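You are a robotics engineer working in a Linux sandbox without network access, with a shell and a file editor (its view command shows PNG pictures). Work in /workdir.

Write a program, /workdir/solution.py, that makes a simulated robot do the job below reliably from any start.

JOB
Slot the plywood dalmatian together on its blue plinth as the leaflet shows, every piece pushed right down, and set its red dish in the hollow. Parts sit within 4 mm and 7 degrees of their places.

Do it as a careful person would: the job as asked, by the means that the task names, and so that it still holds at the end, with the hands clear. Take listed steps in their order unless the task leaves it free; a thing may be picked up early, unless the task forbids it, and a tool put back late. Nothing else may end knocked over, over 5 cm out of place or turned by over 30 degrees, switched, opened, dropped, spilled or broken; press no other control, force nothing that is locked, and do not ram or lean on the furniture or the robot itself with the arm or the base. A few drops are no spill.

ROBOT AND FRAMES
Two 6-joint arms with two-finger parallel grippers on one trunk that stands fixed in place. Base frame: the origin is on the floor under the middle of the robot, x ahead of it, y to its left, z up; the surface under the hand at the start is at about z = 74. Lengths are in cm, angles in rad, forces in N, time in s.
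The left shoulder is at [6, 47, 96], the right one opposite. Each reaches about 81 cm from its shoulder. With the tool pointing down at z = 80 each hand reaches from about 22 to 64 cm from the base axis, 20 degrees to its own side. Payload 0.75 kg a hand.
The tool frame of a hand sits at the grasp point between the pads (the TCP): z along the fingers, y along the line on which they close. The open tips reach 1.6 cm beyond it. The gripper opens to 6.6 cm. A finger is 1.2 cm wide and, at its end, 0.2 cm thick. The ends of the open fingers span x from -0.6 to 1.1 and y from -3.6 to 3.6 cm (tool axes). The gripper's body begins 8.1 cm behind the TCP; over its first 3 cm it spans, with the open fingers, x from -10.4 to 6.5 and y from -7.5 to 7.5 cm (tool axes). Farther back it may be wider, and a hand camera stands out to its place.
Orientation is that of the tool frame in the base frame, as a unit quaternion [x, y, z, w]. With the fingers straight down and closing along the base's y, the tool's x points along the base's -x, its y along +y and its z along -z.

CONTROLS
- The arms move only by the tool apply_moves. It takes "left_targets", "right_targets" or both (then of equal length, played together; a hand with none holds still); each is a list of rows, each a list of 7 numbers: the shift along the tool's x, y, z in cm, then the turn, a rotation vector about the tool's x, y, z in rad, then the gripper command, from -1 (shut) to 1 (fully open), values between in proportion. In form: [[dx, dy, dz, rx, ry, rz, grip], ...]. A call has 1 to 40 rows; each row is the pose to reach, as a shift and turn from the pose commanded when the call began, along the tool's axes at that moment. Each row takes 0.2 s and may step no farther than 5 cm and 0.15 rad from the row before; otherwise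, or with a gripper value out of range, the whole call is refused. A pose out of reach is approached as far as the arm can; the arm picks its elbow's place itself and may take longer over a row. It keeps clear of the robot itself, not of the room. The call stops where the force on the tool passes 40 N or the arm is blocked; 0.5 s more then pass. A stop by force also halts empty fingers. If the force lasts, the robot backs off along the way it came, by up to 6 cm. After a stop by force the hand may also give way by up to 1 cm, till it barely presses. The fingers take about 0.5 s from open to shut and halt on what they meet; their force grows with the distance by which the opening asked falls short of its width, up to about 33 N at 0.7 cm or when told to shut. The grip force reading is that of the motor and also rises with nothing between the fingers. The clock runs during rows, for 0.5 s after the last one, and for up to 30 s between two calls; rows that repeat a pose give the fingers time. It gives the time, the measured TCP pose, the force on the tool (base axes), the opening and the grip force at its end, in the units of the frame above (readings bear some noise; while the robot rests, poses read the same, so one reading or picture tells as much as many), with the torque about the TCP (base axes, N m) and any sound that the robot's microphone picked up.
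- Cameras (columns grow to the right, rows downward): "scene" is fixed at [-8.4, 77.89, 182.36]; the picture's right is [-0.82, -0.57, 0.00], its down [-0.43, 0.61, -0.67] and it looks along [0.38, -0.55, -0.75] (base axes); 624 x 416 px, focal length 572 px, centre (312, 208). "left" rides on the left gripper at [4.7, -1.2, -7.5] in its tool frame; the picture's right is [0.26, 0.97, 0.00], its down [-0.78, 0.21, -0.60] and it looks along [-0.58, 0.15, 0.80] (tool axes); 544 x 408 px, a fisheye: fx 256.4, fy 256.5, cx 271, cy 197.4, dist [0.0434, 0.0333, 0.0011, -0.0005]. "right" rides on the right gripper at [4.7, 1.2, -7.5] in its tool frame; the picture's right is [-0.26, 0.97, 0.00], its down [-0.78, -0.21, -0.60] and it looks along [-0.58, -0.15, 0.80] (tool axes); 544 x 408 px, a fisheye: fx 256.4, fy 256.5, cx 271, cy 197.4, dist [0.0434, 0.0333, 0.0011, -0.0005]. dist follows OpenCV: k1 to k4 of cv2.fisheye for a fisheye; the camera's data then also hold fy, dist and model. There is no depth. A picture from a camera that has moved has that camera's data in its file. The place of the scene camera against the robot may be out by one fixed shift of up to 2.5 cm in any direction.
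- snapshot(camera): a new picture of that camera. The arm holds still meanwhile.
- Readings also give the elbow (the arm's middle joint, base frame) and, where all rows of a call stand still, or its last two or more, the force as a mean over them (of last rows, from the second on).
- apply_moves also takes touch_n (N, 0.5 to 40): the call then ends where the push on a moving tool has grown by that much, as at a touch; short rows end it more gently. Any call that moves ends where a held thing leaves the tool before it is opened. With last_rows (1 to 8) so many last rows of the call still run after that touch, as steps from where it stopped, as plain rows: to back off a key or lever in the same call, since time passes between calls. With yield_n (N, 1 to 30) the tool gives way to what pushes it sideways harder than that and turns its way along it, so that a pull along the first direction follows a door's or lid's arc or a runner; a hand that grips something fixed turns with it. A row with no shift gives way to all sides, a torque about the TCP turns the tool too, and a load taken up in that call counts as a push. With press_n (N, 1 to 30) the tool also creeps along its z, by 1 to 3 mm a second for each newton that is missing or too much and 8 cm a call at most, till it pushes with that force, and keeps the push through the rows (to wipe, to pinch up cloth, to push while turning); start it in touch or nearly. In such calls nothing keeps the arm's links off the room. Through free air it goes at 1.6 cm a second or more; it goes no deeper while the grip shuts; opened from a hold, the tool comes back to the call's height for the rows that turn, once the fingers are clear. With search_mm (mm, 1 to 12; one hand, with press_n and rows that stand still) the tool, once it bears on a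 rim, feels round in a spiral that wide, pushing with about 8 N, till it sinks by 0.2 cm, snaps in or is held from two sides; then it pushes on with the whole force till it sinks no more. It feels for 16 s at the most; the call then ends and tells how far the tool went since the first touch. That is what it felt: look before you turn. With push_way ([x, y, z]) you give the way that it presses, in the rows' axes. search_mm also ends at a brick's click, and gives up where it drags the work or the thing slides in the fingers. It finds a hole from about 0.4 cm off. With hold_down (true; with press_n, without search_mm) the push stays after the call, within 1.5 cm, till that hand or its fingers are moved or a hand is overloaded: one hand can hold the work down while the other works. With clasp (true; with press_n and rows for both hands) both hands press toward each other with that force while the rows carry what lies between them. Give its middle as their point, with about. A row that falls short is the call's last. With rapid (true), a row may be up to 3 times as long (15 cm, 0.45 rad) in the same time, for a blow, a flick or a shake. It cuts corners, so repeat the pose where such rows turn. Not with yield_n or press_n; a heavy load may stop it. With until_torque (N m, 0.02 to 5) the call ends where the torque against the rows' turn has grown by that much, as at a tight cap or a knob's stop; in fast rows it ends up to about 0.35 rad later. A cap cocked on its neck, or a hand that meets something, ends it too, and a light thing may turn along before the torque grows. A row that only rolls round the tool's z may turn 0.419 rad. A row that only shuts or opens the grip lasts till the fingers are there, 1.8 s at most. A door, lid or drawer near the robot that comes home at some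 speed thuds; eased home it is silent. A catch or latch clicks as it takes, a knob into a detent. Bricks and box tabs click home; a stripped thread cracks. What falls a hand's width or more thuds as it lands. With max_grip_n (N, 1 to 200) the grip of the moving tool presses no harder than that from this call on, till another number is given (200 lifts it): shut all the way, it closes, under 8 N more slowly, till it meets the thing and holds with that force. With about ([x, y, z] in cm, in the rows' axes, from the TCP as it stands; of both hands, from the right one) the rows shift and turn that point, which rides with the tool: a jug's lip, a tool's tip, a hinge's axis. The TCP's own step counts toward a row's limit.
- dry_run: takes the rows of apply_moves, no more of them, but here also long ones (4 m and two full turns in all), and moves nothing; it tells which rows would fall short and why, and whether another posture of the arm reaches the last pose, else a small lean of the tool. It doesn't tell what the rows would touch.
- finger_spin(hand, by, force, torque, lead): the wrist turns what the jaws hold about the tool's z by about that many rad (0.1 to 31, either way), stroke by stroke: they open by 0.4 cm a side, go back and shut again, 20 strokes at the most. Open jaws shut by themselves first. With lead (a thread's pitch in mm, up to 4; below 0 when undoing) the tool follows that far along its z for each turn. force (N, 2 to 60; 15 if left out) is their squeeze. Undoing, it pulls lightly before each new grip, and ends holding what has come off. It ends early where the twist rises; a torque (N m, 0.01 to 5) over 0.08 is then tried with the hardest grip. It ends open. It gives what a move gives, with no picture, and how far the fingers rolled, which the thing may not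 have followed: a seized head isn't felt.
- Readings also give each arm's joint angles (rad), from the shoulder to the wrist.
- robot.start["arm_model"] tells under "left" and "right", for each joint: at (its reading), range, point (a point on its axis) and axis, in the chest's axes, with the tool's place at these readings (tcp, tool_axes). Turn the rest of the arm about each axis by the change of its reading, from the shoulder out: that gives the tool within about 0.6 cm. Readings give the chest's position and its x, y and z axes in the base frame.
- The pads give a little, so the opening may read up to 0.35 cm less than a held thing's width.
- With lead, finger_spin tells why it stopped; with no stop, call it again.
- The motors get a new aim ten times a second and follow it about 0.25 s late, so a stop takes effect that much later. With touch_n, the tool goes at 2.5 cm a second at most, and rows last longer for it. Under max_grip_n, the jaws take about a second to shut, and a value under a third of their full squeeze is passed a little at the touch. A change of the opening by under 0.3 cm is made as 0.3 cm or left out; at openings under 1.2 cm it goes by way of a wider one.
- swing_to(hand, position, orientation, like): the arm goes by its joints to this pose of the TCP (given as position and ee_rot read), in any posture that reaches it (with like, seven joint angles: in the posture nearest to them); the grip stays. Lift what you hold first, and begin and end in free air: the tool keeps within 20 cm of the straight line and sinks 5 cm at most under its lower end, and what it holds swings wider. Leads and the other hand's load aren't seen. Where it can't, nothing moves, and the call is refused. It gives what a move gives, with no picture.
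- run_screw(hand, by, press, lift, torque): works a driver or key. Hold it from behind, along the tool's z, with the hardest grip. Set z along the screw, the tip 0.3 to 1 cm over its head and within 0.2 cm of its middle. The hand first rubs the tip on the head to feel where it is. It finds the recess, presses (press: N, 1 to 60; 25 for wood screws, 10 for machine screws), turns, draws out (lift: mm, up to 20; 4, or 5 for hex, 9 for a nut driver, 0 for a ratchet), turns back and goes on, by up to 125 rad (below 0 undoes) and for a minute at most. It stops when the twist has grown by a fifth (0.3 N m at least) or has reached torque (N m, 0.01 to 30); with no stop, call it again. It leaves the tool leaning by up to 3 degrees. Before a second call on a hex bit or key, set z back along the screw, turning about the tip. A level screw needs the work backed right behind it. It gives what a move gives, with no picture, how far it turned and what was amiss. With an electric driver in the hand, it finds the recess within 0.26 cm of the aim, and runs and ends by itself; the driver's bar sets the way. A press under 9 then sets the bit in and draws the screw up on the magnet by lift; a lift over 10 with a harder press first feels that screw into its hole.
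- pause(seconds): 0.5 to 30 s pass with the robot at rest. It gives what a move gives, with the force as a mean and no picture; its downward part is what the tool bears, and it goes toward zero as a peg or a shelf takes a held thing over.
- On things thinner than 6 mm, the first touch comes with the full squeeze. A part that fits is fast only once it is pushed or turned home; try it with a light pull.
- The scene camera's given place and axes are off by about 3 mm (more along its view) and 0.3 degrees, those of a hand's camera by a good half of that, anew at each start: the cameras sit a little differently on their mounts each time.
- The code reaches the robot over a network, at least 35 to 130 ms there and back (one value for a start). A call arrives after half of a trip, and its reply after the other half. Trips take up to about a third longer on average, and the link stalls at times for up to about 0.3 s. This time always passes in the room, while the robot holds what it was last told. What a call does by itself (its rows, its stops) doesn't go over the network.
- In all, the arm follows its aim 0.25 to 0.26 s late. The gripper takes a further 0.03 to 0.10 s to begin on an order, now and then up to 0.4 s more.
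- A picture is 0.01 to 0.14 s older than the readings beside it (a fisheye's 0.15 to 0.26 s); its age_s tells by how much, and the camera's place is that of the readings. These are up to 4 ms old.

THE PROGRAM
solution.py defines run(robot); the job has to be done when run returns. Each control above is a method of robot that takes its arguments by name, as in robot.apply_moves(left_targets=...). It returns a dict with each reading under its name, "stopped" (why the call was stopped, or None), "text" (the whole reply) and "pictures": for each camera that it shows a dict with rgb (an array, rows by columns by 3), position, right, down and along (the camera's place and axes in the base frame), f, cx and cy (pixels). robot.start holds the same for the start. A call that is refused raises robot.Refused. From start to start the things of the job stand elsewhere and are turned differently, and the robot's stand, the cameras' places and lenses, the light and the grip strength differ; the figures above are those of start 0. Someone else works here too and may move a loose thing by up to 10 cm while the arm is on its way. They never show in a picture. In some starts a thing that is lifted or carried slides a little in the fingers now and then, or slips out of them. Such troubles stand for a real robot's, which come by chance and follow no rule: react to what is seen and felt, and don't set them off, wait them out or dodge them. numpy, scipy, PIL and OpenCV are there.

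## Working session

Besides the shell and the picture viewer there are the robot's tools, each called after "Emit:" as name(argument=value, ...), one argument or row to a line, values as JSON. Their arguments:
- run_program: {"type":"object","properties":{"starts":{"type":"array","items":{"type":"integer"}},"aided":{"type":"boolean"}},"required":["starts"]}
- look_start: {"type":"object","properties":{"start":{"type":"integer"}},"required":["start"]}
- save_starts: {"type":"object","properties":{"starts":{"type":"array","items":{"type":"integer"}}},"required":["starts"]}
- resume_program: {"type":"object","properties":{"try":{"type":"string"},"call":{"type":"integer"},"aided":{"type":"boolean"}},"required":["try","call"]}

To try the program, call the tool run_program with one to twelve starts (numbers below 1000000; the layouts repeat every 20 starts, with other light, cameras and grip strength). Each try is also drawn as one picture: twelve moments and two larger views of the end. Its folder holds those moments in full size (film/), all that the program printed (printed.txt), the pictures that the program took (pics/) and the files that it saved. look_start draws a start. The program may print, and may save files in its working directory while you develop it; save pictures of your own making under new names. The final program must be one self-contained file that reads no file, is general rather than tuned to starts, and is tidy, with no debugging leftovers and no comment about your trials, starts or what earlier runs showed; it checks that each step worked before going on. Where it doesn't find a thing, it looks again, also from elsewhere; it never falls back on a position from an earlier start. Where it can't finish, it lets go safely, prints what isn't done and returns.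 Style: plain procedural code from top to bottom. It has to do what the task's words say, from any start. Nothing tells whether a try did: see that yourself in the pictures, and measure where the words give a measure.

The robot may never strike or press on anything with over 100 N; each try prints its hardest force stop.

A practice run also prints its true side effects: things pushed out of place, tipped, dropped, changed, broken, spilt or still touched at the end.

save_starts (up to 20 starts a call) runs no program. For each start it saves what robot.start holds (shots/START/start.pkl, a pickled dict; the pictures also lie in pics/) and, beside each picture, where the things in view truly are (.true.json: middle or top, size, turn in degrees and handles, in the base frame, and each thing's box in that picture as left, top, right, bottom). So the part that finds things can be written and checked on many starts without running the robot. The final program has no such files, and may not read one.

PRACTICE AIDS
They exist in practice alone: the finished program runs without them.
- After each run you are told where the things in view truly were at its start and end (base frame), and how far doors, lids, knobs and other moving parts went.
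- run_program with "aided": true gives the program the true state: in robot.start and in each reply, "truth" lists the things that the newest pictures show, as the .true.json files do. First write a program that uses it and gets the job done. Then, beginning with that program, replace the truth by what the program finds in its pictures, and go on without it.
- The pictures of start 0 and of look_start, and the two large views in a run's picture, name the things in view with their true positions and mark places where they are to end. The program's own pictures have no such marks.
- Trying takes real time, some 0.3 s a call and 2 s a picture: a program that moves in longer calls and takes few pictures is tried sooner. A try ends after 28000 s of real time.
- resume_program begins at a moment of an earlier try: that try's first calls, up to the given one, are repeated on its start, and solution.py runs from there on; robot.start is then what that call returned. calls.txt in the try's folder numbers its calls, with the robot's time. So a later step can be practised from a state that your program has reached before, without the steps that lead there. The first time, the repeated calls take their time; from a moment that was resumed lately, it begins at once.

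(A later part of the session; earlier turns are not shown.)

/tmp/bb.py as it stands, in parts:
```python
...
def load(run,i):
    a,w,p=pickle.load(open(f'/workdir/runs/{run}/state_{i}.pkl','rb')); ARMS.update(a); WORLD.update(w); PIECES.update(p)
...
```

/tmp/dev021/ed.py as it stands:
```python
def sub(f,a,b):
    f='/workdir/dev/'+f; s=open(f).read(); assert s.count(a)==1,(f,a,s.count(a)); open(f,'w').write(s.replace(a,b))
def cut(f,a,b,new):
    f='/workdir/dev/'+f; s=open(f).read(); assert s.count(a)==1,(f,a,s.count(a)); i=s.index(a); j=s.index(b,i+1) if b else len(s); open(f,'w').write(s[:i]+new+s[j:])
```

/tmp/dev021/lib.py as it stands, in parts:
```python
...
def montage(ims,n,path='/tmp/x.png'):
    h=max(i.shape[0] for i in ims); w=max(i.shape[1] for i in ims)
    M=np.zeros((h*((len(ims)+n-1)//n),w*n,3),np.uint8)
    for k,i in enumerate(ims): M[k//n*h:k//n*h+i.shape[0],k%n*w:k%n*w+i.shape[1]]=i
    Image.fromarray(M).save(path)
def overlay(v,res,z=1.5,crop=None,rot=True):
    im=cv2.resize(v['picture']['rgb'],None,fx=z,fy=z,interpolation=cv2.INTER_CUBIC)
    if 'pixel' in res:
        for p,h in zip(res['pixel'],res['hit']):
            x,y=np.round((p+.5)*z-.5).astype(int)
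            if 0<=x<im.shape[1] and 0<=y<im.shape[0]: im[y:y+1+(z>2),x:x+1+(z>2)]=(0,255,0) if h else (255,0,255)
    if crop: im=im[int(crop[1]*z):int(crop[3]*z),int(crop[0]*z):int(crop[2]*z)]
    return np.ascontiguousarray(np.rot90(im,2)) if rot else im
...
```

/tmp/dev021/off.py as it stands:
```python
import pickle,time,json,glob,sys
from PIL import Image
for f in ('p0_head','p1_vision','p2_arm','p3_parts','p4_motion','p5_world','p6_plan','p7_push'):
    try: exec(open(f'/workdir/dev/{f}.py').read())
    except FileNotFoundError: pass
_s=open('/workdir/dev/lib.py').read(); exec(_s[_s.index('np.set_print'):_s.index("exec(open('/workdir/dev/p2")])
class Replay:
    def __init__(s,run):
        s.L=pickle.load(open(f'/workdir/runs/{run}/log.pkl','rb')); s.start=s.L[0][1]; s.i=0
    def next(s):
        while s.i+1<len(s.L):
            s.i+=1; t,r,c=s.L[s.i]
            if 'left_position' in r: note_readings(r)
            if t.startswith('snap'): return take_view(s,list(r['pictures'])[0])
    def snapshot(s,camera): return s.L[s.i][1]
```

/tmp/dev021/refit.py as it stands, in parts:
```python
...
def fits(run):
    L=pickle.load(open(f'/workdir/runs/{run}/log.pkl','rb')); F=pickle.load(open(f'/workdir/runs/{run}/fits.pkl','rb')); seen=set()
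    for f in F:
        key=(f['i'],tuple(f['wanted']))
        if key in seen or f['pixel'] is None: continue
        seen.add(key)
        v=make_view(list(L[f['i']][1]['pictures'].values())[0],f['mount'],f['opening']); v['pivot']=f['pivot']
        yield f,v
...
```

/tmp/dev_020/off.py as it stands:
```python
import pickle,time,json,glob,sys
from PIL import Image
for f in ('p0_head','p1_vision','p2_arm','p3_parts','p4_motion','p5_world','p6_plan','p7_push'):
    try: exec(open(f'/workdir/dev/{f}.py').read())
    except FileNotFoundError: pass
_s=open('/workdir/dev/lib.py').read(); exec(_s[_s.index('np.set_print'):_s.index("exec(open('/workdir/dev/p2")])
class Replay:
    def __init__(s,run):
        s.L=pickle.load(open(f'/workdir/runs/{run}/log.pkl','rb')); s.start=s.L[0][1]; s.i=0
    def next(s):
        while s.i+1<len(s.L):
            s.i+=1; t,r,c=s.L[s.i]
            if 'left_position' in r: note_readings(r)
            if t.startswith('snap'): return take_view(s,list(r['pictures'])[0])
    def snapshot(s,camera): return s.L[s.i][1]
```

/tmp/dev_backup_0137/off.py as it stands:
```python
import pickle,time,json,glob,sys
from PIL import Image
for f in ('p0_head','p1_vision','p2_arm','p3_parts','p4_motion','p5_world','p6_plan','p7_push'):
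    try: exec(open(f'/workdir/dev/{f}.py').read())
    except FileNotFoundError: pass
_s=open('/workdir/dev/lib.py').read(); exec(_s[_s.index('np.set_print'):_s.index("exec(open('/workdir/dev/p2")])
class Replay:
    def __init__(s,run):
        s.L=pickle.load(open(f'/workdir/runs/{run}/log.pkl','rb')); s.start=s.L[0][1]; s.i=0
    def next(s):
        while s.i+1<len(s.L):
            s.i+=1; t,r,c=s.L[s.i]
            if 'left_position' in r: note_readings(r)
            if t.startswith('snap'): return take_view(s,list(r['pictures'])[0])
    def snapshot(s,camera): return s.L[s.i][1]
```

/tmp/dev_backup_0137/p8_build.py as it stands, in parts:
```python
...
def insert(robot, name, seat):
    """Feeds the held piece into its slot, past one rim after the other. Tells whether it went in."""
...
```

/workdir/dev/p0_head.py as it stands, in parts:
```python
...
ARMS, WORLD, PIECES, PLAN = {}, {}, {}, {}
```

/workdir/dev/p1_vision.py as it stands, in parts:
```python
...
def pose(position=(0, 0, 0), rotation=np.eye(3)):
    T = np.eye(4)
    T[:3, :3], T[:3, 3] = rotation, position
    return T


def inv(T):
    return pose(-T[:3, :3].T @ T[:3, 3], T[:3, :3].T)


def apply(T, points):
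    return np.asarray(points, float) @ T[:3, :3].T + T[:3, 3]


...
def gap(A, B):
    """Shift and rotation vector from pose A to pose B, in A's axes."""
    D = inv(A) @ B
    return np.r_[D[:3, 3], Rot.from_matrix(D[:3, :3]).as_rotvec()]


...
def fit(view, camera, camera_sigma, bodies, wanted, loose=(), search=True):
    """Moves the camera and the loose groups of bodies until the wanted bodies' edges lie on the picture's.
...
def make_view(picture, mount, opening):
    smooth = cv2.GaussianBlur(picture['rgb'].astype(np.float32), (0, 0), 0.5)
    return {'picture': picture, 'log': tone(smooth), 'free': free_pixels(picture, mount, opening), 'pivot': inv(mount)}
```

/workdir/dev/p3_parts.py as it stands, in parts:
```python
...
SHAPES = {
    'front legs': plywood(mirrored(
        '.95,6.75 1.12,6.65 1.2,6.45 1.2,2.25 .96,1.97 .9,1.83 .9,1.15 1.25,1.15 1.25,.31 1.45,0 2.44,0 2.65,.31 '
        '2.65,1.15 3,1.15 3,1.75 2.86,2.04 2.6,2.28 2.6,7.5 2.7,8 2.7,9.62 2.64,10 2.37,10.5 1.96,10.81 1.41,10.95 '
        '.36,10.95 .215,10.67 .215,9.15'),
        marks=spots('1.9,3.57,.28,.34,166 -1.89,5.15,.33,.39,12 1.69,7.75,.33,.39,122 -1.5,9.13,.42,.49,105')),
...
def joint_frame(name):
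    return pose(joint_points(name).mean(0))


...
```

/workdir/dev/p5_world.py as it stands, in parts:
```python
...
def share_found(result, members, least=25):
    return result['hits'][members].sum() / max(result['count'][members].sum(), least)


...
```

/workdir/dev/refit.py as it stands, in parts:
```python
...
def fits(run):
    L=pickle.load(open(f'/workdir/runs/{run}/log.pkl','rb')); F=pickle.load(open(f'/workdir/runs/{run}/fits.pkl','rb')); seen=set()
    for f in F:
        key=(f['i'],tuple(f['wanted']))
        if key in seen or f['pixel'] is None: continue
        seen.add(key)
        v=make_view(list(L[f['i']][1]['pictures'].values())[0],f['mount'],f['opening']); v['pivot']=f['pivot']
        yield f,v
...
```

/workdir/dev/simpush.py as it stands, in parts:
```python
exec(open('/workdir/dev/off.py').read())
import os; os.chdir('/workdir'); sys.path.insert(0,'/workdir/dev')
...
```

```bash
cd /workdir && cat > /tmp/sh2.py <<'E'
import sys,os
exec(open('/workdir/dev/off.py').read())
ims=[]
for a in sys.argv[1:]:
    run,i=a.split(':'); i=int(i)
    L=pickle.load(open(f'/workdir/runs/{run}/log.pkl','rb')); F=pickle.load(open(f'/workdir/runs/{run}/fits.pkl','rb'))
    for f in F:
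        if f['i']==i and f['pixel'] is not None and len(f['wanted'])==1:
            k=f['wanted'][0]; print(a,f['search'],f['bodies'][k][0],int(f['hits'][k]),int(f['count'][k]))
            im=overlay({'picture':list(L[i][1]['pictures'].values())[0]},f,3,rot=False,crop=(200,50,340,190)); cv2.putText(im,a,(5,20),0,.6,(255,255,0),2); ims.append(im)
montage(ims,4)
E
python3 /tmp/sh2.py 023_start0:476 023_start0:478 023_start0:493 023_start0:519; cat dev/p1_vision.py | sed -n 190,350p
```

```text
023_start0:476 False bone 12 20
023_start0:476 True bone 11 20
023_start0:476 True bone 27 34
023_start0:478 False bone 14 36
023_start0:478 True bone 1 35
023_start0:478 True bone 17 54
023_start0:478 True rack 104 104
023_start0:493 False bone 6 15
023_start0:493 True bone 9 14
023_start0:493 True bone 15 29
023_start0:519 False ears 21 36
023_start0:519 True ears 21 39
023_start0:519 True ears 22 40


# ---------------------------------------------------------------- fitting shapes to a picture

def read_at(image, pixels):
    p = pixels.astype(np.float32)
    return cv2.remap(image, p[..., 0], p[..., 1], cv2.INTER_LINEAR, borderMode=cv2.BORDER_REPLICATE)


def seen_edges(view, camera, bodies, wanted):
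    """The edge points of the wanted bodies that the camera should see, with the step in colour across each."""
    lens, back = view['picture'], inv(camera)
    local = np.concatenate([bodies[k][0]['points'] for k in wanted])
    way = np.concatenate([bodies[k][0]['ways'] @ bodies[k][1][:3, :3].T for k in wanted])
    world = np.concatenate([apply(bodies[k][1], bodies[k][0]['points']) for k in wanted])
    owner = np.concatenate([np.full(len(bodies[k][0]['points']), k) for k in wanted])
    pixel = to_pixels(lens, apply(back, world))
    tangent = (to_pixels(lens, apply(back, world + 0.01 * way)) - pixel) * 100
    at = np.clip(np.round(pixel).astype(int), 0, np.array(view['free'].shape[::-1]) - 1)
    k = np.nonzero(view['free'][at[:, 1], at[:, 0]])[0]
    sight = world[k] - camera[:3, 3]
    k = k[cast(camera[:3, 3], unit(sight), bodies)[0] > np.linalg.norm(sight, axis=1) - 0.06]
    heading = (np.arctan2(tangent[k, 1], tangent[k, 0]) // 0.8).astype(int) + 4
    k = k[np.unique(((at[k, 0] // 2) * 1000 + at[k, 1] // 2) * 10 + heading, return_index=True)[1]]
    normal = unit(tangent[k])[:, ::-1] * (1, -1)
    across = pixel[k, None] + normal[:, None] * np.array([-1.3, 1.3, -2.8, 2.8])[:, None]
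    rays = to_rays(lens, across.reshape(-1, 2)) @ camera[:3, :3].T
    label = cast(camera[:3, 3], rays, bodies)[1].reshape(-1, 4)
    sides = LOG_COLOURS[label[:, :2]]
    step = (sides[:, 1] - sides[:, 0]) * SHARPNESS
    size = np.linalg.norm(step, axis=1)
    scatter = np.array([0.33, 0.085, 0.05]) ** 2 + (0.4 * step) ** 2 + (np.abs(sides).max(1) * (0, 0.13, 0.13)) ** 2
    worth = np.minimum(size / 0.45, 1) ** 2 * 0.4 ** (label[:, :2] != label[:, 2:]).sum(1)
    edges = {'local': local[k], 'owner': owner[k], 'normal': normal, 'step': step, 'scatter': scatter, 'worth': worth}
    return {key: values[(size > 0.17) & (label > 0).all(1)] for key, values in edges.items()}


def edge_motion(view, camera, bodies, edges, loose):
    """Pixels of the edge points, and how they move as the camera and each loose body are nudged."""
    X = np.zeros((len(edges['owner']), 3))
    J = np.zeros((len(X), 3, 6 + 6 * len(loose)))
    for k in np.unique(edges['owner']):
        m = edges['owner'] == k
        X[m] = apply(inv(camera) @ bodies[k][1], edges['local'][m])
    for column, (frame, members) in enumerate([(view['pivot'], None)] + loose):
        m = np.ones(len(X), bool) if members is None else np.isin(edges['owner'], members)
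        F = frame if members is None else inv(camera) @ frame
        block = np.zeros((m.sum(), 3, 6))
        block[:, :, :3] = F[:3, :3]
        block[:, :, 3:] = np.cross(F[:3, :3].T[None], (X[m] - F[:3, 3])[:, None]).transpose(0, 2, 1)
        J[m, :, 6 * column:6 * column + 6] = -block if members is None else block
    pixel = to_pixels(view['picture'], X)
    D = np.stack([(to_pixels(view['picture'], X + 1e-3 * e) - pixel) * 1e3 for e in np.eye(3)], -1)
    return pixel, D @ J


def muted(step):
    """A step in colour with its brightness capped, as a face in the light may be far brighter than usual."""
    return np.concatenate([0.8 * np.tanh(step[..., :1] / 0.8), step[..., 1:]], -1)


def match_edges(view, pixel, edges, reach):
    """How far along its normal each edge point finds its edge in the picture, and how clear that edge is."""
    s = np.arange(-np.ceil(reach) - 2, np.ceil(reach) + 2.1, 0.5)
    normal = edges['normal']
    line = pixel[:, None] + normal[:, None] * s[:, None]
    side = normal[:, None, ::-1] * (0.8, -0.8)
    profile = (read_at(view['log'], line + side) + read_at(view['log'], line - side)) / 2
    change = profile[:, 4:] - profile[:, :-4]
    s = s[2:-2]
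    unlike = ((muted(change) - muted(edges['step'][:, None])) ** 2 / edges['scatter'][:, None]).sum(2)
    size = np.linalg.norm(change, axis=2)
    clear = np.clip(size / 0.12 - 0.4, 0, 1) * np.minimum(3 * np.exp(-unlike / 2), 1)
    clear *= read_at(view['free'].astype(np.float32), line[:, 2:-2]) > 0.5
    peak = (size[:, 1:-1] >= size[:, :-2]) & (size[:, 1:-1] > size[:, 2:])
    score = peak * (clear * np.tanh(size / 0.3) * np.exp(-0.5 * (s / (0.8 * reach)) ** 2))[:, 1:-1]
    k, n = score.argmax(1) + 1, np.arange(len(pixel))
    a, b, c = size[n, k - 1], size[n, k], size[n, k + 1]
    shift = s[k] + 0.25 * np.clip((a - c) / np.minimum(a - 2 * b + c, -1e-6), -1, 1)
    shift += BLOOM * change[n, k, 0] * np.abs(change[n, k, 0])
    return shift, clear[n, k] * (score.max(1) > 0)


def coarse_search(view, pixel, motion, edges, sigma):
    """The nudge within about sigma that lays the edge points best on edges of the picture."""
    rng = np.random.default_rng(0)
    k = rng.permutation(len(pixel))[:350]
    pixel, motion = pixel[k], motion[k]
    template = (edges['normal'][k, :, None] * unit(edges['step'][k])[:, None]).reshape(-1, 6).astype(np.float32)
    size = np.linalg.norm(edges['step'][k], axis=1)
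    mean, root = np.zeros(len(sigma)), np.diag(sigma)
    rows, columns = view['free'].shape
    for _ in range(9):
        wobble = np.sqrt(np.mean(np.sum((motion @ root) ** 2, axis=(1, 2))))
        if wobble < 1.2:
            break
        blur = float(np.clip(wobble / 5, 1.0, 5.0))
        soft = cv2.GaussianBlur(view['log'], (0, 0), blur)
        slope = np.concatenate([np.gradient(soft, axis=1), np.gradient(soft, axis=0)], 2) * (2.5 * blur + 1)
        slope *= view['free'][..., None]
        tries = mean + rng.standard_normal((1200, len(sigma))) @ root.T
        at = np.round(pixel + np.einsum('nij,kj->kni', motion, tries)).astype(int)
        found = slope[np.clip(at[..., 1], 0, rows - 1), np.clip(at[..., 0], 0, columns - 1)]
        score = np.tanh(np.einsum('knc,nc->kn', found, template) / (1.1 * size)).mean(1)
        score -= 0.002 * ((tries / sigma) ** 2).sum(1)
        best = tries[np.argsort(-score)[:30]]
        mean = best[:10].mean(0)
        root = np.linalg.cholesky(0.8 * np.cov(best.T) + 0.15 * root @ root.T)
    return mean


def fit(view, camera, camera_sigma, bodies, wanted, loose=(), search=True):
    """Moves the camera and the loose groups of bodies until the wanted bodies' edges lie on the picture's.

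    bodies: (shape, pose) pairs. loose: (frame, body numbers, sigma) for each group that may be off as one.
    Gives the camera, the bodies, each body's count of edge points and of those found, and the remaining doubt.
    """
    sigma = np.concatenate([camera_sigma] + [group[2] for group in loose]) + 1e-6
    x = np.zeros(len(sigma))

    def placed():
        moved, frames = list(bodies), []
        for n, (frame, members, _) in reversed(list(enumerate(loose))):
            shift = frame @ nudge(x[6 * n + 6:6 * n + 12]) @ inv(frame)
            frames = [(shift @ f if set(m) <= set(members) else f, m) for f, m in frames]
            frames.insert(0, (shift @ frame, members))
            for k in members:
                moved[k] = (moved[k][0], shift @ moved[k][1])
        return camera @ view['pivot'] @ nudge(x[:6]) @ inv(view['pivot']), moved, frames

    result = {'camera': camera, 'bodies': list(bodies), 'doubt': np.diag(sigma ** 2), 'hits': np.zeros(len(bodies)),
              'count': np.zeros(len(bodies))}
    for stage, reach in enumerate([0] * search + [6, 4, 3, 2.5, 2, 2, 1.5, 1.5]):
        now, moved, frames = placed()
        if stage in (0, 1, 3, 6):
            edges = seen_edges(view, now, moved, wanted)
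        if len(edges['owner']) < 12:
            return result
        pixel, motion = edge_motion(view, now, moved, edges, frames)
        if reach == 0:
            x += coarse_search(view, pixel, motion, edges, sigma)
            continue
        shift, clear = match_edges(view, pixel, edges, reach)
        A = np.einsum('ni,nij->nj', edges['normal'], motion)
        step = np.zeros(len(x))
        for _ in range(4):
            weight = clear / (1 + ((shift - A @ step) / (0.25 * reach)) ** 2) ** 2 / EDGE_NOISE ** 2
            H = A.T @ (A * weight[:, None]) + np.diag(sigma ** -2)
            step = np.linalg.solve(H, A.T @ (weight * shift) - x / sigma ** 2)
        x += step
    now, moved, _ = placed()
    hit = (clear > 0.3) & (np.abs(shift - A @ step) < 1.1)
    count = np.bincount(edges['owner'], edges['worth'], len(bodies))
    result.update(pixel=pixel, hit=hit)  # DEBUG
    return dict(result, camera=now, bodies=moved, count=count, doubt=np.linalg.inv(H),
                hits=np.bincount(edges['owner'], hit * edges['worth'], len(bodies)))


def make_view(picture, mount, opening):
    smooth = cv2.GaussianBlur(picture['rgb'].astype(np.float32), (0, 0), 0.5)
    return {'picture': picture, 'log': tone(smooth), 'free': free_pixels(picture, mount, opening), 'pivot': inv(mount)}
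```

View /tmp/x.png

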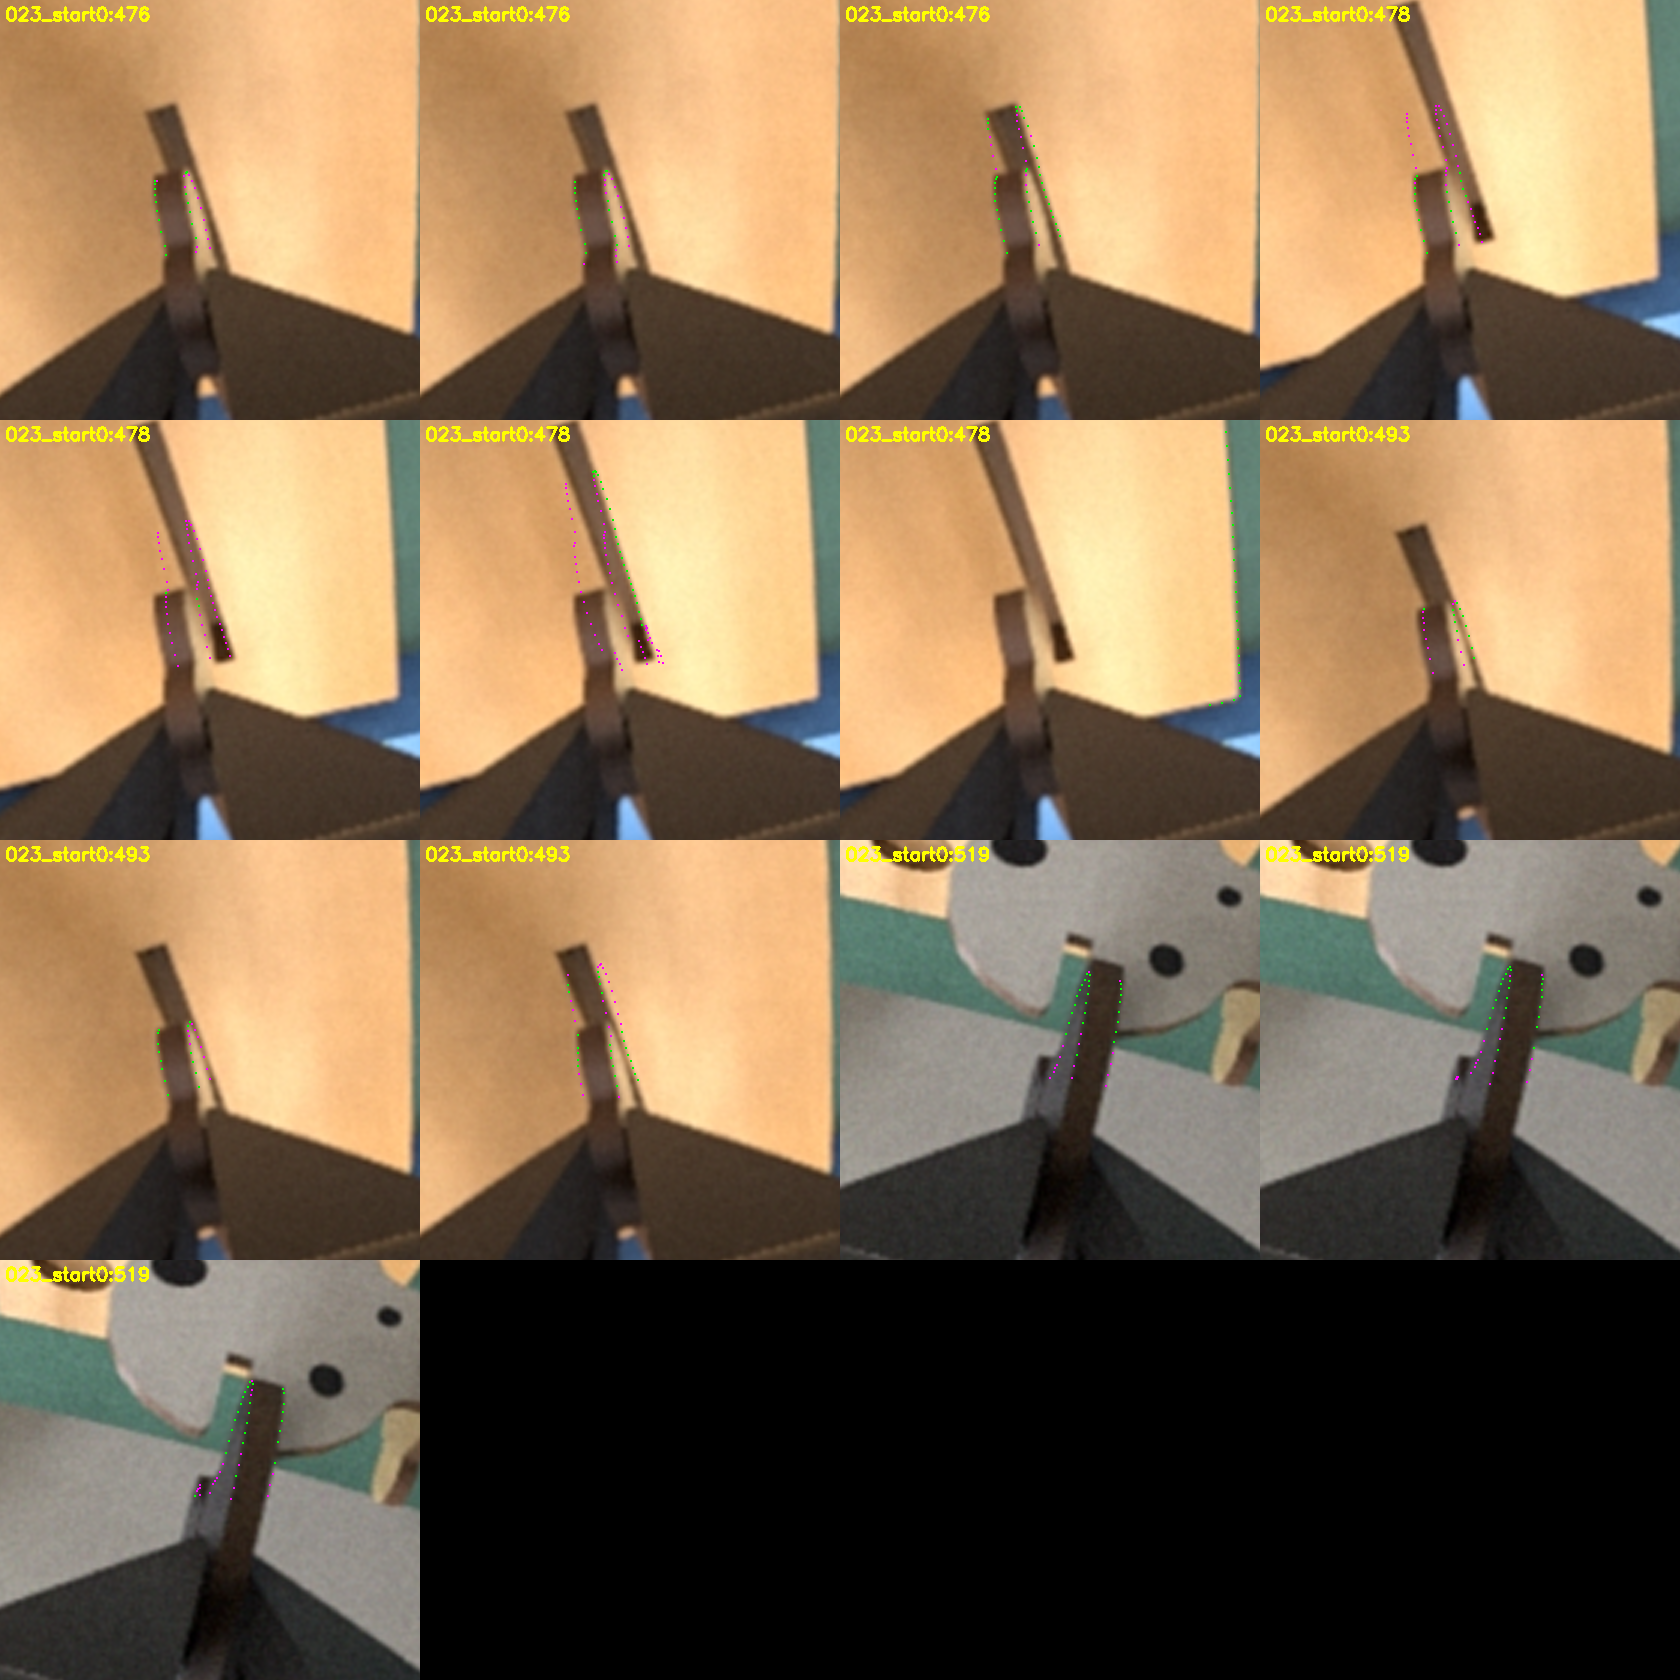

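```bash
cd /workdir && cat dev/p0_head.py; sed -n 1,189p dev/p1_vision.py
```

```text
import cv2
import numpy as np
from scipy import ndimage, sparse
from scipy.spatial.transform import Rotation as Rot

TABLE_Z = 74.0
EDGE_NOISE = 1.2
BLOOM = 0.45
HANDS = ('left', 'right')
ARMS, WORLD, PIECES, PLAN = {}, {}, {}, {}

# ---------------------------------------------------------------- geometry

def turn(axis, degrees):
    return Rot.from_euler(axis, degrees, degrees=True).as_matrix()


def pose(position=(0, 0, 0), rotation=np.eye(3)):
    T = np.eye(4)
    T[:3, :3], T[:3, 3] = rotation, position
    return T


def inv(T):
    return pose(-T[:3, :3].T @ T[:3, 3], T[:3, :3].T)


def apply(T, points):
    return np.asarray(points, float) @ T[:3, :3].T + T[:3, 3]


def nudge(d):
    """The pose of a shift d[:3] and a rotation vector d[3:]."""
    return pose(d[:3], Rot.from_rotvec(d[3:]).as_matrix())


def gap(A, B):
    """Shift and rotation vector from pose A to pose B, in A's axes."""
    D = inv(A) @ B
    return np.r_[D[:3, 3], Rot.from_matrix(D[:3, :3]).as_rotvec()]


def unit(v):
    return v / np.maximum(np.linalg.norm(v, axis=-1, keepdims=True), 1e-9)


def spread(cm, degrees):
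    return np.r_[np.ones(3) * cm, np.radians(np.ones(3) * degrees)]


# ---------------------------------------------------------------- shapes

COLOURS = {
    'unknown': (90, 90, 90), 'mat': (68, 112, 95), 'blue': (90, 145, 215), 'blue side': (42, 85, 135),
    'blue slot': (30, 50, 85), 'hollow': (70, 115, 175), 'wood': (190, 145, 92), 'wood side': (125, 85, 45),
    'wood slot': (60, 42, 28), 'white': (145, 141, 134), 'cut': (88, 65, 50), 'spot': (38, 36, 36),
    'red': (130, 34, 30), 'stud': (150, 105, 35), 'black': (38, 34, 34), 'tan': (120, 92, 50),
    'dish rim': (175, 52, 48), 'dish': (110, 18, 16)}
LABEL = {name: k for k, name in enumerate(COLOURS)}
TONE_AXES = np.array([(1, 1, 1), (1, 0, -1), (1, -2, 1)]).T / np.sqrt([3, 2, 6]) * (0.75, 1.5, 1.5)
SHARPNESS = (0.75, 0.45, 0.45)


def tone(rgb):
    """Brightness and two hues on a log scale. Brightness, which shadows change, counts less."""
    return (np.log(rgb + 25.0) @ TONE_AXES).astype(np.float32)


LOG_COLOURS = tone(np.array(list(COLOURS.values())))


def circle(u, v, radius, n=20):
    a = np.arange(n) * 2 * np.pi / n
    return np.c_[u + radius * np.cos(a), v + radius * np.sin(a)]


def rectangle(u, v, width, height):
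    return np.array([(-1, -1), (1, -1), (1, 1), (-1, 1)]) * (width / 2, height / 2) + (u, v)


def along_outline(outline, step):
    """Points spaced along a closed outline, with its direction at each."""
    points, ways = [], []
    for a, b in zip(outline, np.roll(outline, -1, 0)):
        n = max(1, round(np.linalg.norm(b - a) / step))
        points += [a + (b - a) * (k + 0.5) / n for k in range(n)]
        ways += [unit(b - a)] * n
    return np.array(points), np.array(ways)


def make_shape(outline, thick, face, side, marks=(), step=0.15, faces=2):
    """A slab: an outline in (u, v), thick along w, with coloured marks. A symmetric one looks alike from behind."""
    outline = np.array(outline, float)
    low, high = outline.min(0), outline.max(0)
    flip = -1 if np.allclose(np.sort(outline[:, 0]), np.sort(-outline[:, 0])) else 1
    cell = 0.02
    chart = np.zeros(np.ceil((high - low)[::-1] / cell).astype(int) + 2, np.uint8)
    points, ways = [], []
    for line, label, pitch in [(outline, face, step)] + [(m, name, min(step, 0.2)) for m, name in marks]:
        inside = chart > 0
        cv2.fillPoly(chart, [np.round((line - low) / cell * 8).astype(np.int32)], LABEL[label], shift=3)
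        if line is not outline:
            chart[~inside] = 0
        p, t = along_outline(line, pitch)
        for w, sense in [(thick / 2, 1), (-thick / 2, flip)][:faces]:
            points.append(np.c_[p * (sense, 1), np.full(len(p), w)])
            ways.append(np.c_[t * (sense, 1), np.zeros(len(p))])
    if len(outline) == 4:
        points.append([(u, v, w * thick) for u, v in outline for w in np.linspace(-0.35, 0.35, 5)])
        ways.append([(0, 0, 1)] * 20)
    return {'outline': outline, 'low': np.r_[low, -thick / 2], 'high': np.r_[high, thick / 2], 'cell': cell,
            'chart': chart, 'flip': flip, 'side': LABEL[side], 'points': np.concatenate(points),
            'ways': np.concatenate(ways)}


def cast(origin, rays, bodies):
    """Distance, colour label and body number of what each ray meets first."""
    far = np.minimum((TABLE_Z - origin[2]) / np.minimum(rays[:, 2], -1e-6), 500)
    x = origin[0] + far * rays[:, 0]
    label = LABEL['mat'] * ((far < 500) & (x > WORLD['front'] + 0.7) & (x < WORLD['back']))
    owner = np.full(len(rays), -1)
    slabs = [(number, slab, T @ pose((0, 0, w))) for number, (shape, T) in enumerate(bodies)
             for slab, w in [(shape, 0)] + shape.get('feet', [])]
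    for number, shape, T in slabs:
        o, d = apply(inv(T), origin), rays @ T[:3, :3]
        d = np.where(np.abs(d) < 1e-9, 1e-9, d)
        a, b = (shape['low'] - o) / d, (shape['high'] - o) / d
        first, last = np.minimum(a, b), np.maximum(a, b)
        k = np.nonzero((first.max(1) < last.min(1)) & (last.min(1) > 0) & (first.max(1) < far))[0]
        if not len(k):
            continue
        d, t0, t1 = d[k], first[k, 2], last[k, 2]
        on_face = (o[:2] + t0[:, None] * d[:, :2]) * (shape['flip'] if o[2] < 0 else 1, 1)
        cell = np.round((on_face - shape['low'][:2]) / shape['cell'])
        within = (cell >= 0).all(1) & (cell < shape['chart'].shape[::-1]).all(1) & (t0 > 0)
        cell = np.where(within[:, None], cell, 0).astype(int)
        met = np.where(within, shape['chart'][cell[:, 1], cell[:, 0]], 0)
        t = np.where(met > 0, t0, np.inf)
        m = np.nonzero(met == 0)[0]
        if len(m):
            start = shape['outline'] - o[:2]
            edge = np.roll(start, -1, 0) - start
            cross = d[m, :1] * edge[:, 1] - d[m, 1:2] * edge[:, 0] + 1e-12
            s = (start[:, 0] * edge[:, 1] - start[:, 1] * edge[:, 0]) / cross
            f = (start[:, 0] * d[m, 1:2] - start[:, 1] * d[m, :1]) / cross
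            good = (f >= 0) & (f <= 1) & (s > np.maximum(t0[m, None], 0)) & (s < t1[m, None])
            t[m], met[m] = np.where(good, s, np.inf).min(1), shape['side']
        nearer = t < far[k]
        k = k[nearer]
        far[k], label[k], owner[k] = t[nearer], met[nearer], number
    return far, label, owner


# ---------------------------------------------------------------- cameras

def fisheye(lens, angle):
    """How far from the picture's centre, in focal lengths, a ray at this angle lands."""
    return angle * np.polyval(np.r_[lens['dist'][::-1], 1], np.minimum(angle * angle, 2.5))


def to_pixels(lens, X):
    """Pixels of points given in the camera's axes."""
    r = np.maximum(np.hypot(X[..., 0], X[..., 1]), 1e-9)
    t = np.arctan2(r, X[..., 2])
    scale = fisheye(lens, t) / r
    return np.stack([lens['cx'] + lens['f'] * scale * X[..., 0], lens['cy'] + lens['fy'] * scale * X[..., 1]], -1)


def to_rays(lens, pixels):
    """Unit rays in the camera's axes through these pixels."""
    q = (pixels - (lens['cx'], lens['cy'])) / (lens['f'], lens['fy'])
    r = np.maximum(np.linalg.norm(q, axis=-1), 1e-9)
    angles = np.linspace(0, 1.5, 600)
    t = np.interp(r, fisheye(lens, angles), angles)
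    return np.concatenate([q * (np.sin(t) / r)[..., None], np.cos(t)[..., None]], -1)


def camera_pose(picture):
    axes = np.array([picture['right'], picture['down'], picture['along']], float).T
    return pose(picture['position'], Rot.from_matrix(axes).as_matrix())


FINGER_HULLS = [
    np.array([(0.85, 0, 1.7), (0.85, 0.2, 1.7), (0.05, 0, 1.7), (0.05, 0.2, 1.7), (2.1, 0.2, -3.5), (2.1, 2.0, -3.5),
              (-2.7, 0.4, -5.5), (-2.7, 2.5, -5.5)]),
    np.array([(x, y, z) for x, z in [(2.6, -5.7), (2.75, -4.7), (2.2, -3.75), (1.2, -3.4), (-2.7, -5.5), (-2.7, -8)]
              for y in (0.2, 2.7)] + [(1.6, 0.2, -8), (1.6, 3.6, -8)])]


def free_pixels(picture, mount, opening):
    """Where the picture shows the room: not its rim, nor the hand's own fingers."""
    v, u = np.indices(picture['rgb'].shape[:2])
    free = (np.hypot(u - picture['cx'], v - picture['cy']) < 288) & (v > 3) & (v < 376) & (u > 3) & (u < u.max() - 3)
    fingers = np.zeros(free.shape, np.uint8)
    for side in (-1, 1):
        for hull in FINGER_HULLS:
            P = apply(inv(mount), hull * (1, side, 1) + (0, side * opening / 2, 0))
            P = ((P[:, None] + P[None]) / 2).reshape(-1, 3)
            cv2.fillConvexPoly(fingers, cv2.convexHull(to_pixels(picture, P).astype(np.int32)), 1)
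    return free & (cv2.dilate(fingers, np.ones((11, 11), np.uint8)) == 0)
```

```bash
cd /workdir && cp -r dev /tmp/dev023 && python3 - <<'E'
import sys; sys.path.insert(0,'/workdir/dev')
from ed import *
sub('p1_vision.py','''    if len(outline) == 4:
        points.append([(u, v, w * thick) for u, v in outline for w in np.linspace(-0.35, 0.35, 5)])
        ways.append([(0, 0, 1)] * 20)
''','')
sub('p1_vision.py','''def seen_edges(view, camera, bodies, wanted):
    """The edge points of the wanted bodies that the camera should see, with the step in colour across each."""
    lens, back = view['picture'], inv(camera)
    local = np.concatenate([bodies[k][0]['points'] for k in wanted])
    way = np.concatenate([bodies[k][0]['ways'] @ bodies[k][1][:3, :3].T for k in wanted])
    world = np.concatenate([apply(bodies[k][1], bodies[k][0]['points']) for k in wanted])
    owner = np.concatenate([np.full(len(bodies[k][0]['points']), k) for k in wanted])
''','''def edge_points(shape, T, eye):
    """A body's edge points, in its own axes and in the room, and their directions. Some depend on the eye's place."""
    u, v = (shape['outline'] - apply(inv(T), eye)[:2]).T
    facing = u * np.roll(v, -1) > v * np.roll(u, -1)
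    across = [(*corner, w * shape['high'][2]) for corner in shape['outline'][facing != np.roll(facing, 1)]
              for w in (-0.6, -0.2, 0.2, 0.6)]
    points = np.r_[shape['points'], np.reshape(across, (-1, 3))]
    return points, apply(T, points), np.r_[shape['ways'], np.tile((0, 0, 1), (len(across), 1))] @ T[:3, :3].T


def seen_edges(view, camera, bodies, wanted):
    """The edge points of the wanted bodies that the camera should see, with the step in colour across each."""
    lens, back = view['picture'], inv(camera)
    parts = [edge_points(*bodies[k], camera[:3, 3]) for k in wanted]
    local, world, way = (np.concatenate(column) for column in zip(*parts))
    owner = np.repeat(wanted, [len(part[0]) for part in parts])
''')
E
cat > /tmp/hf.py <<'E'
import sys,os,collections
D=sys.argv[1]
src=open('/workdir/dev/off.py').read().replace("/workdir/dev/{f}",D+"/{f}")
exec(src)
WORLD.update(front=0,back=np.inf)
S=collections.defaultdict(list)
for run in ['023_start%d'%s for s in (0,1,2,3,4,5,7,9)]:
    L=pickle.load(open(f'/workdir/runs/{run}/log.pkl','rb')); F=pickle.load(open(f'/workdir/runs/{run}/fits.pkl','rb'))
    st=sorted(glob.glob(f'/workdir/runs/{run}/state_*.pkl'))[-1]; w=pickle.load(open(st,'rb'))[1]; WORLD.update(front=w['front'],back=w['back'])
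    seen=collections.Counter()
    for f in F:
        if len(f['wanted'])==1 and not f['search'] and not np.any(f['sigma']) and f['opening']<0.6 and len(f['loose'])==1:
            k=f['wanted'][0]; name=f['bodies'][k][0]
            seen[name]+=1
            if seen[name] not in (1,2,3) : continue
            view=dict(make_view(list(L[f['i']][1]['pictures'].values())[0],f['mount'],f['opening']))
            B=[(SHAPES[n],T) for n,T in f['bodies']]; T0=B[k][1]; J=joint_frame(name if 'rib' not in name else name+' a'); out=[]
            for d in ((0,0,0),(0.2,0,0),(0,0.3,0),(0,-0.3,0)):
                B[k]=(B[k][0],T0@pose(d))
                r=fit(view,f['camera'],np.zeros(6),B,[k],f['loose'],False)
                g=gap(T0@J,r['bodies'][k][1]@J); out+=[g[0],g[1],g[5]*57.3,share_found(r,[k],12)]
            S[name].append(out)
for n,v in S.items():
    v=np.array(v).reshape(len(v),4,4); print(f'{n:11}','bias',v[:,0].mean(0).round(2),'sd',v[:,0].std(0).round(2),'| left of u .2',np.median(v[:,1]-v[:,0],0).round(2),'v .3',np.median(v[:,2]-v[:,0],0).round(2),'v -.3',np.median(v[:,3]-v[:,0],0).round(2))
E
(python3 /tmp/hf.py /tmp/dev023 > /tmp/a.txt &  python3 /tmp/hf.py /workdir/dev > /tmp/b.txt; wait); cat /tmp/a.txt; echo; cat /tmp/b.txt
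```

```text
front legs  bias [-0.   -0.   -0.01  0.89] sd [0.06 0.02 0.34 0.09] | left of u .2 [ 0.06 -0.03 -0.49 -0.01] v .3 [-0.04  0.28 -0.14 -0.02] v -.3 [ 0.06 -0.28  0.2  -0.01]
hind legs   bias [-0.01 -0.02 -0.07  0.9 ] sd [0.06 0.02 0.37 0.07] | left of u .2 [ 0.03  0.04 -0.57 -0.01] v .3 [ 0.06  0.28  0.23 -0.04] v -.3 [-0.06 -0.25 -0.02  0.  ]
backbone    bias [ 0.02  0.01 -0.    0.82] sd [0.03 0.02 0.3  0.33] | left of u .2 [ 0.05 -0.    0.39  0.  ] v .3 [-0.04  0.24 -0.05 -0.11] v -.3 [ 0.02 -0.25 -0.   -0.14]
large rib   bias [ 0.   -0.01 -0.08  0.88] sd [0.02 0.02 0.23 0.11] | left of u .2 [ 0.17  0.02 -0.13 -0.06] v .3 [ 0.02  0.29  0.21 -0.03] v -.3 [-0.02 -0.28 -0.1  -0.04]
small rib   bias [-0.    0.   -0.03  0.85] sd [0.01 0.01 0.12 0.17] | left of u .2 [ 0.18  0.01 -0.11 -0.11] v .3 [ 0.01  0.29  0.1  -0.09] v -.3 [-0.01 -0.29 -0.07 -0.12]
collar      bias [-0.    0.   -0.04  0.84] sd [0.02 0.01 0.12 0.15] | left of u .2 [ 0.18  0.01 -0.09 -0.09] v .3 [ 0.02  0.29  0.13 -0.05] v -.3 [-0.02 -0.29 -0.1  -0.09]
rump        bias [-0.   -0.01 -0.05  0.93] sd [0.02 0.01 0.19 0.04] | left of u .2 [ 0.14 -0.02 -0.4  -0.  ] v .3 [-0.04  0.28 -0.22 -0.02] v -.3 [ 0.02 -0.28  0.19 -0.06]
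tail        bias [-0.01  0.   -0.08  0.87] sd [0.02 0.02 0.16 0.09] | left of u .2 [ 0.15 -0.03 -0.29 -0.01] v .3 [-0.03  0.28 -0.18 -0.01] v -.3 [ 0.04 -0.29  0.25 -0.05]
head        bias [-0.    0.01 -0.13  0.9 ] sd [0.02 0.02 0.34 0.03] | left of u .2 [ 0.09 -0.04  0.18 -0.03] v .3 [-0.01  0.25  0.78 -0.04] v -.3 [ 0.03 -0.25 -0.32 -0.06]
bone        bias [ 0.  -0.   0.   0.6] sd [0.01 0.01 0.06 0.31] | left of u .2 [ 0.19  0.   -0.03 -0.14] v .3 [-0.    0.3   0.   -0.03] v -.3 [-0.   -0.3  -0.01 -0.18]
ears        bias [ 0.   -0.    0.02  0.84] sd [0.02 0.02 0.1  0.15] | left of u .2 [ 0.18  0.01 -0.05 -0.05] v .3 [ 0.02  0.28  0.05 -0.02] v -.3 [-0.   -0.3  -0.03 -0.14]

front legs  bias [-0.01 -0.   -0.04  0.88] sd [0.06 0.02 0.33 0.09] | left of u .2 [ 0.06 -0.03 -0.59 -0.02] v .3 [-0.1   0.27 -0.41 -0.02] v -.3 [ 0.1  -0.28  0.37 -0.03]
hind legs   bias [-0.01 -0.02 -0.06  0.9 ] sd [0.07 0.02 0.38 0.07] | left of u .2 [ 0.    0.04 -0.74 -0.  ] v .3 [ 0.1   0.27  0.43 -0.04] v -.3 [-0.09 -0.24 -0.17 -0.  ]
backbone    bias [0.02 0.01 0.02 0.85] sd [0.03 0.02 0.33 0.29] | left of u .2 [ 0.04  0.    0.41 -0.  ] v .3 [-0.04  0.24 -0.02 -0.09] v -.3 [ 0.03 -0.24 -0.1  -0.13]
large rib   bias [-0.01 -0.   -0.17  0.87] sd [0.04 0.03 0.34 0.11] | left of u .2 [ 0.18  0.01 -0.03 -0.09] v .3 [ 0.04  0.27  0.47 -0.06] v -.3 [-0.01 -0.29  0.01 -0.07]
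small rib   bias [ 0.   -0.   -0.02  0.87] sd [0.03 0.03 0.28 0.17] | left of u .2 [ 0.17  0.01 -0.21 -0.1 ] v .3 [ 0.01  0.29  0.11 -0.15] v -.3 [-0.02 -0.29 -0.12 -0.19]
collar      bias [-0.    0.   -0.02  0.82] sd [0.02 0.02 0.16 0.15] | left of u .2 [ 0.16  0.02 -0.2  -0.11] v .3 [ 0.02  0.29  0.11 -0.1 ] v -.3 [-0.03 -0.28 -0.19 -0.12]
rump        bias [0.02 0.   0.11 0.92] sd [0.04 0.03 0.31 0.04] | left of u .2 [ 0.09 -0.05 -0.81  0.  ] v .3 [-0.08  0.25 -0.57 -0.03] v -.3 [ 0.   -0.29  0.04 -0.07]
tail        bias [-0.03 -0.   -0.18  0.86] sd [0.03 0.02 0.21 0.1 ] | left of u .2 [ 0.17 -0.02 -0.19 -0.04] v .3 [-0.02  0.28 -0.09 -0.06] v -.3 [ 0.08 -0.27  0.51 -0.05]
head        bias [0.   0.01 0.   0.91] sd [0.03 0.02 0.45 0.03] | left of u .2 [ 0.04 -0.04 -0.02 -0.02] v .3 [-0.02  0.23  0.59 -0.04] v -.3 [ 0.02 -0.26 -0.46 -0.08]
bone        bias [ 0.   -0.01  0.02  0.62] sd [0.02 0.02 0.1  0.31] | left of u .2 [ 0.2   0.   -0.02 -0.17] v .3 [-0.    0.3   0.   -0.15] v -.3 [-0.   -0.3  -0.01 -0.25]
ears        bias [ 0.   -0.    0.01  0.85] sd [0.02 0.03 0.15 0.15] | left of u .2 [ 0.18  0.02 -0.12 -0.13] v .3 [ 0.01  0.3   0.04 -0.13] v -.3 [-0.01 -0.29 -0.07 -0.2 ]
```

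```bash
cd /workdir && cat dev/held.py; python3 dev/held.py 017 018 019 020 021 022 023 2>&1 | grep -v "\[\]" | cut -c1-400
```

```text
import glob,re,sys,numpy as np
for d in sorted(sum([glob.glob(f'/workdir/runs/{a}_*') for a in sys.argv[1:]],[])):
    out=[];prev=''
    for l in open(d+'/debug.txt'):
        if l.startswith('#####'): name=' '.join(l.split()[1:-1])
        m=re.match(r'  held #(\d+) \[.*?\]\] \d ([\d.]+) \[(.*)\]',l)
        if m:
            v=np.array(m[3].split(),float)
            if np.abs(v[:3]).max()>0.35 or np.abs(v[3:]).max()>5: out.append(f"{name} #{m[1]} after '{prev[:4]}' {np.round(v,1).tolist()}")
        if 'left the tool' in l: out.append(f'{name} LEFT')
        prev=l.strip()
    print(d[14:],out[:5])
018_start15 ["dish #110 after 'open' [0.1, 0.0, -0.0, 5.4, 0.4, -0.5]"]
019_start11 ["dish #138 after 'down' [-0.0, 0.0, 0.1, -5.4, -0.3, -0.3]"]
019_start15 ["dish #158 after 'down' [-0.0, -0.0, 0.1, -6.2, 0.8, -0.1]"]
019_start5 ["dish #46 after 'open' [-0.1, 0.2, -0.0, 5.0, -0.1, 0.3]"]
020_start0 ['dish LEFT', 'dish LEFT']
020_start1 ["dish #102 after 'open' [0.0, 0.0, -0.0, 7.5, 2.0, -0.3]"]
020_start17 ["dish #220 after 'open' [0.1, -0.0, 0.1, 6.0, -0.5, 0.2]"]
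020_start3 ["dish #86 after 'down' [-0.0, 0.0, 0.0, 8.7, 0.1, -0.7]", "dish #88 after 'down' [0.0, 0.1, 0.1, 9.8, -0.7, -0.4]", "rump #422 after 'open' [-0.5, -0.2, -0.1, 0.2, 0.1, -9.4]"]
020_start4 ["front legs #282 after 'held' [0.0, -1.5, 0.1, -0.4, -0.1, 0.9]"]
021_start0 ["dish #143 after 'down' [0.0, 0.0, 0.0, -5.0, 0.6, -0.2]", "backbone #205 after 'open' [0.1, -1.3, 0.1, 0.3, 0.1, 2.7]"]
021_start10 ["dish #148 after 'down' [0.0, 0.0, 0.0, -5.5, 0.7, 0.0]", "dish #213 after 'down' [0.0, -0.0, -0.0, -6.1, 0.8, 0.1]", "backbone #344 after 'open' [-0.1, -0.5, -0.1, 0.1, -0.1, 1.4]"]
021_start12 ["dish #357 after 'down' [0.0, -0.0, 0.1, 5.6, 1.1, -0.1]"]
021_start13 ["backbone #261 after 'down' [-0.2, 0.0, 0.0, 0.1, 0.1, -5.2]"]
021_start16 ["dish #178 after 'open' [0.1, -0.1, 0.1, 5.7, -0.2, 0.2]"]
021_start18 ["dish #115 after 'down' [0.0, 0.2, 0.1, 8.3, -2.6, -0.3]"]
021_start6 ["head #525 after 'held' [0.6, 0.2, -0.0, 0.0, -0.0, 1.4]"]
021_start7 ["dish #93 after 'down' [-0.0, -0.0, 0.2, 5.9, -0.8, 0.1]", "dish #95 after 'down' [-0.0, 0.0, 0.2, 5.7, -0.2, 0.2]"]
021_start8 ["dish #75 after 'open' [-0.1, 0.2, 0.1, 8.2, -0.3, -0.3]"]
021_start9 ["dish #94 after 'sett' [-0.0, 0.2, 0.5, 20.9, 2.6, 1.4]", "dish #103 after 'down' [-0.0, 0.1, 0.2, 12.1, 1.8, 0.3]", "dish #354 after 'NOTE' [0.1, -0.2, -0.7, -5.4, -1.0, 0.3]"]
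022_start10 ['trial 5 [ 0.04 LEFT']
```

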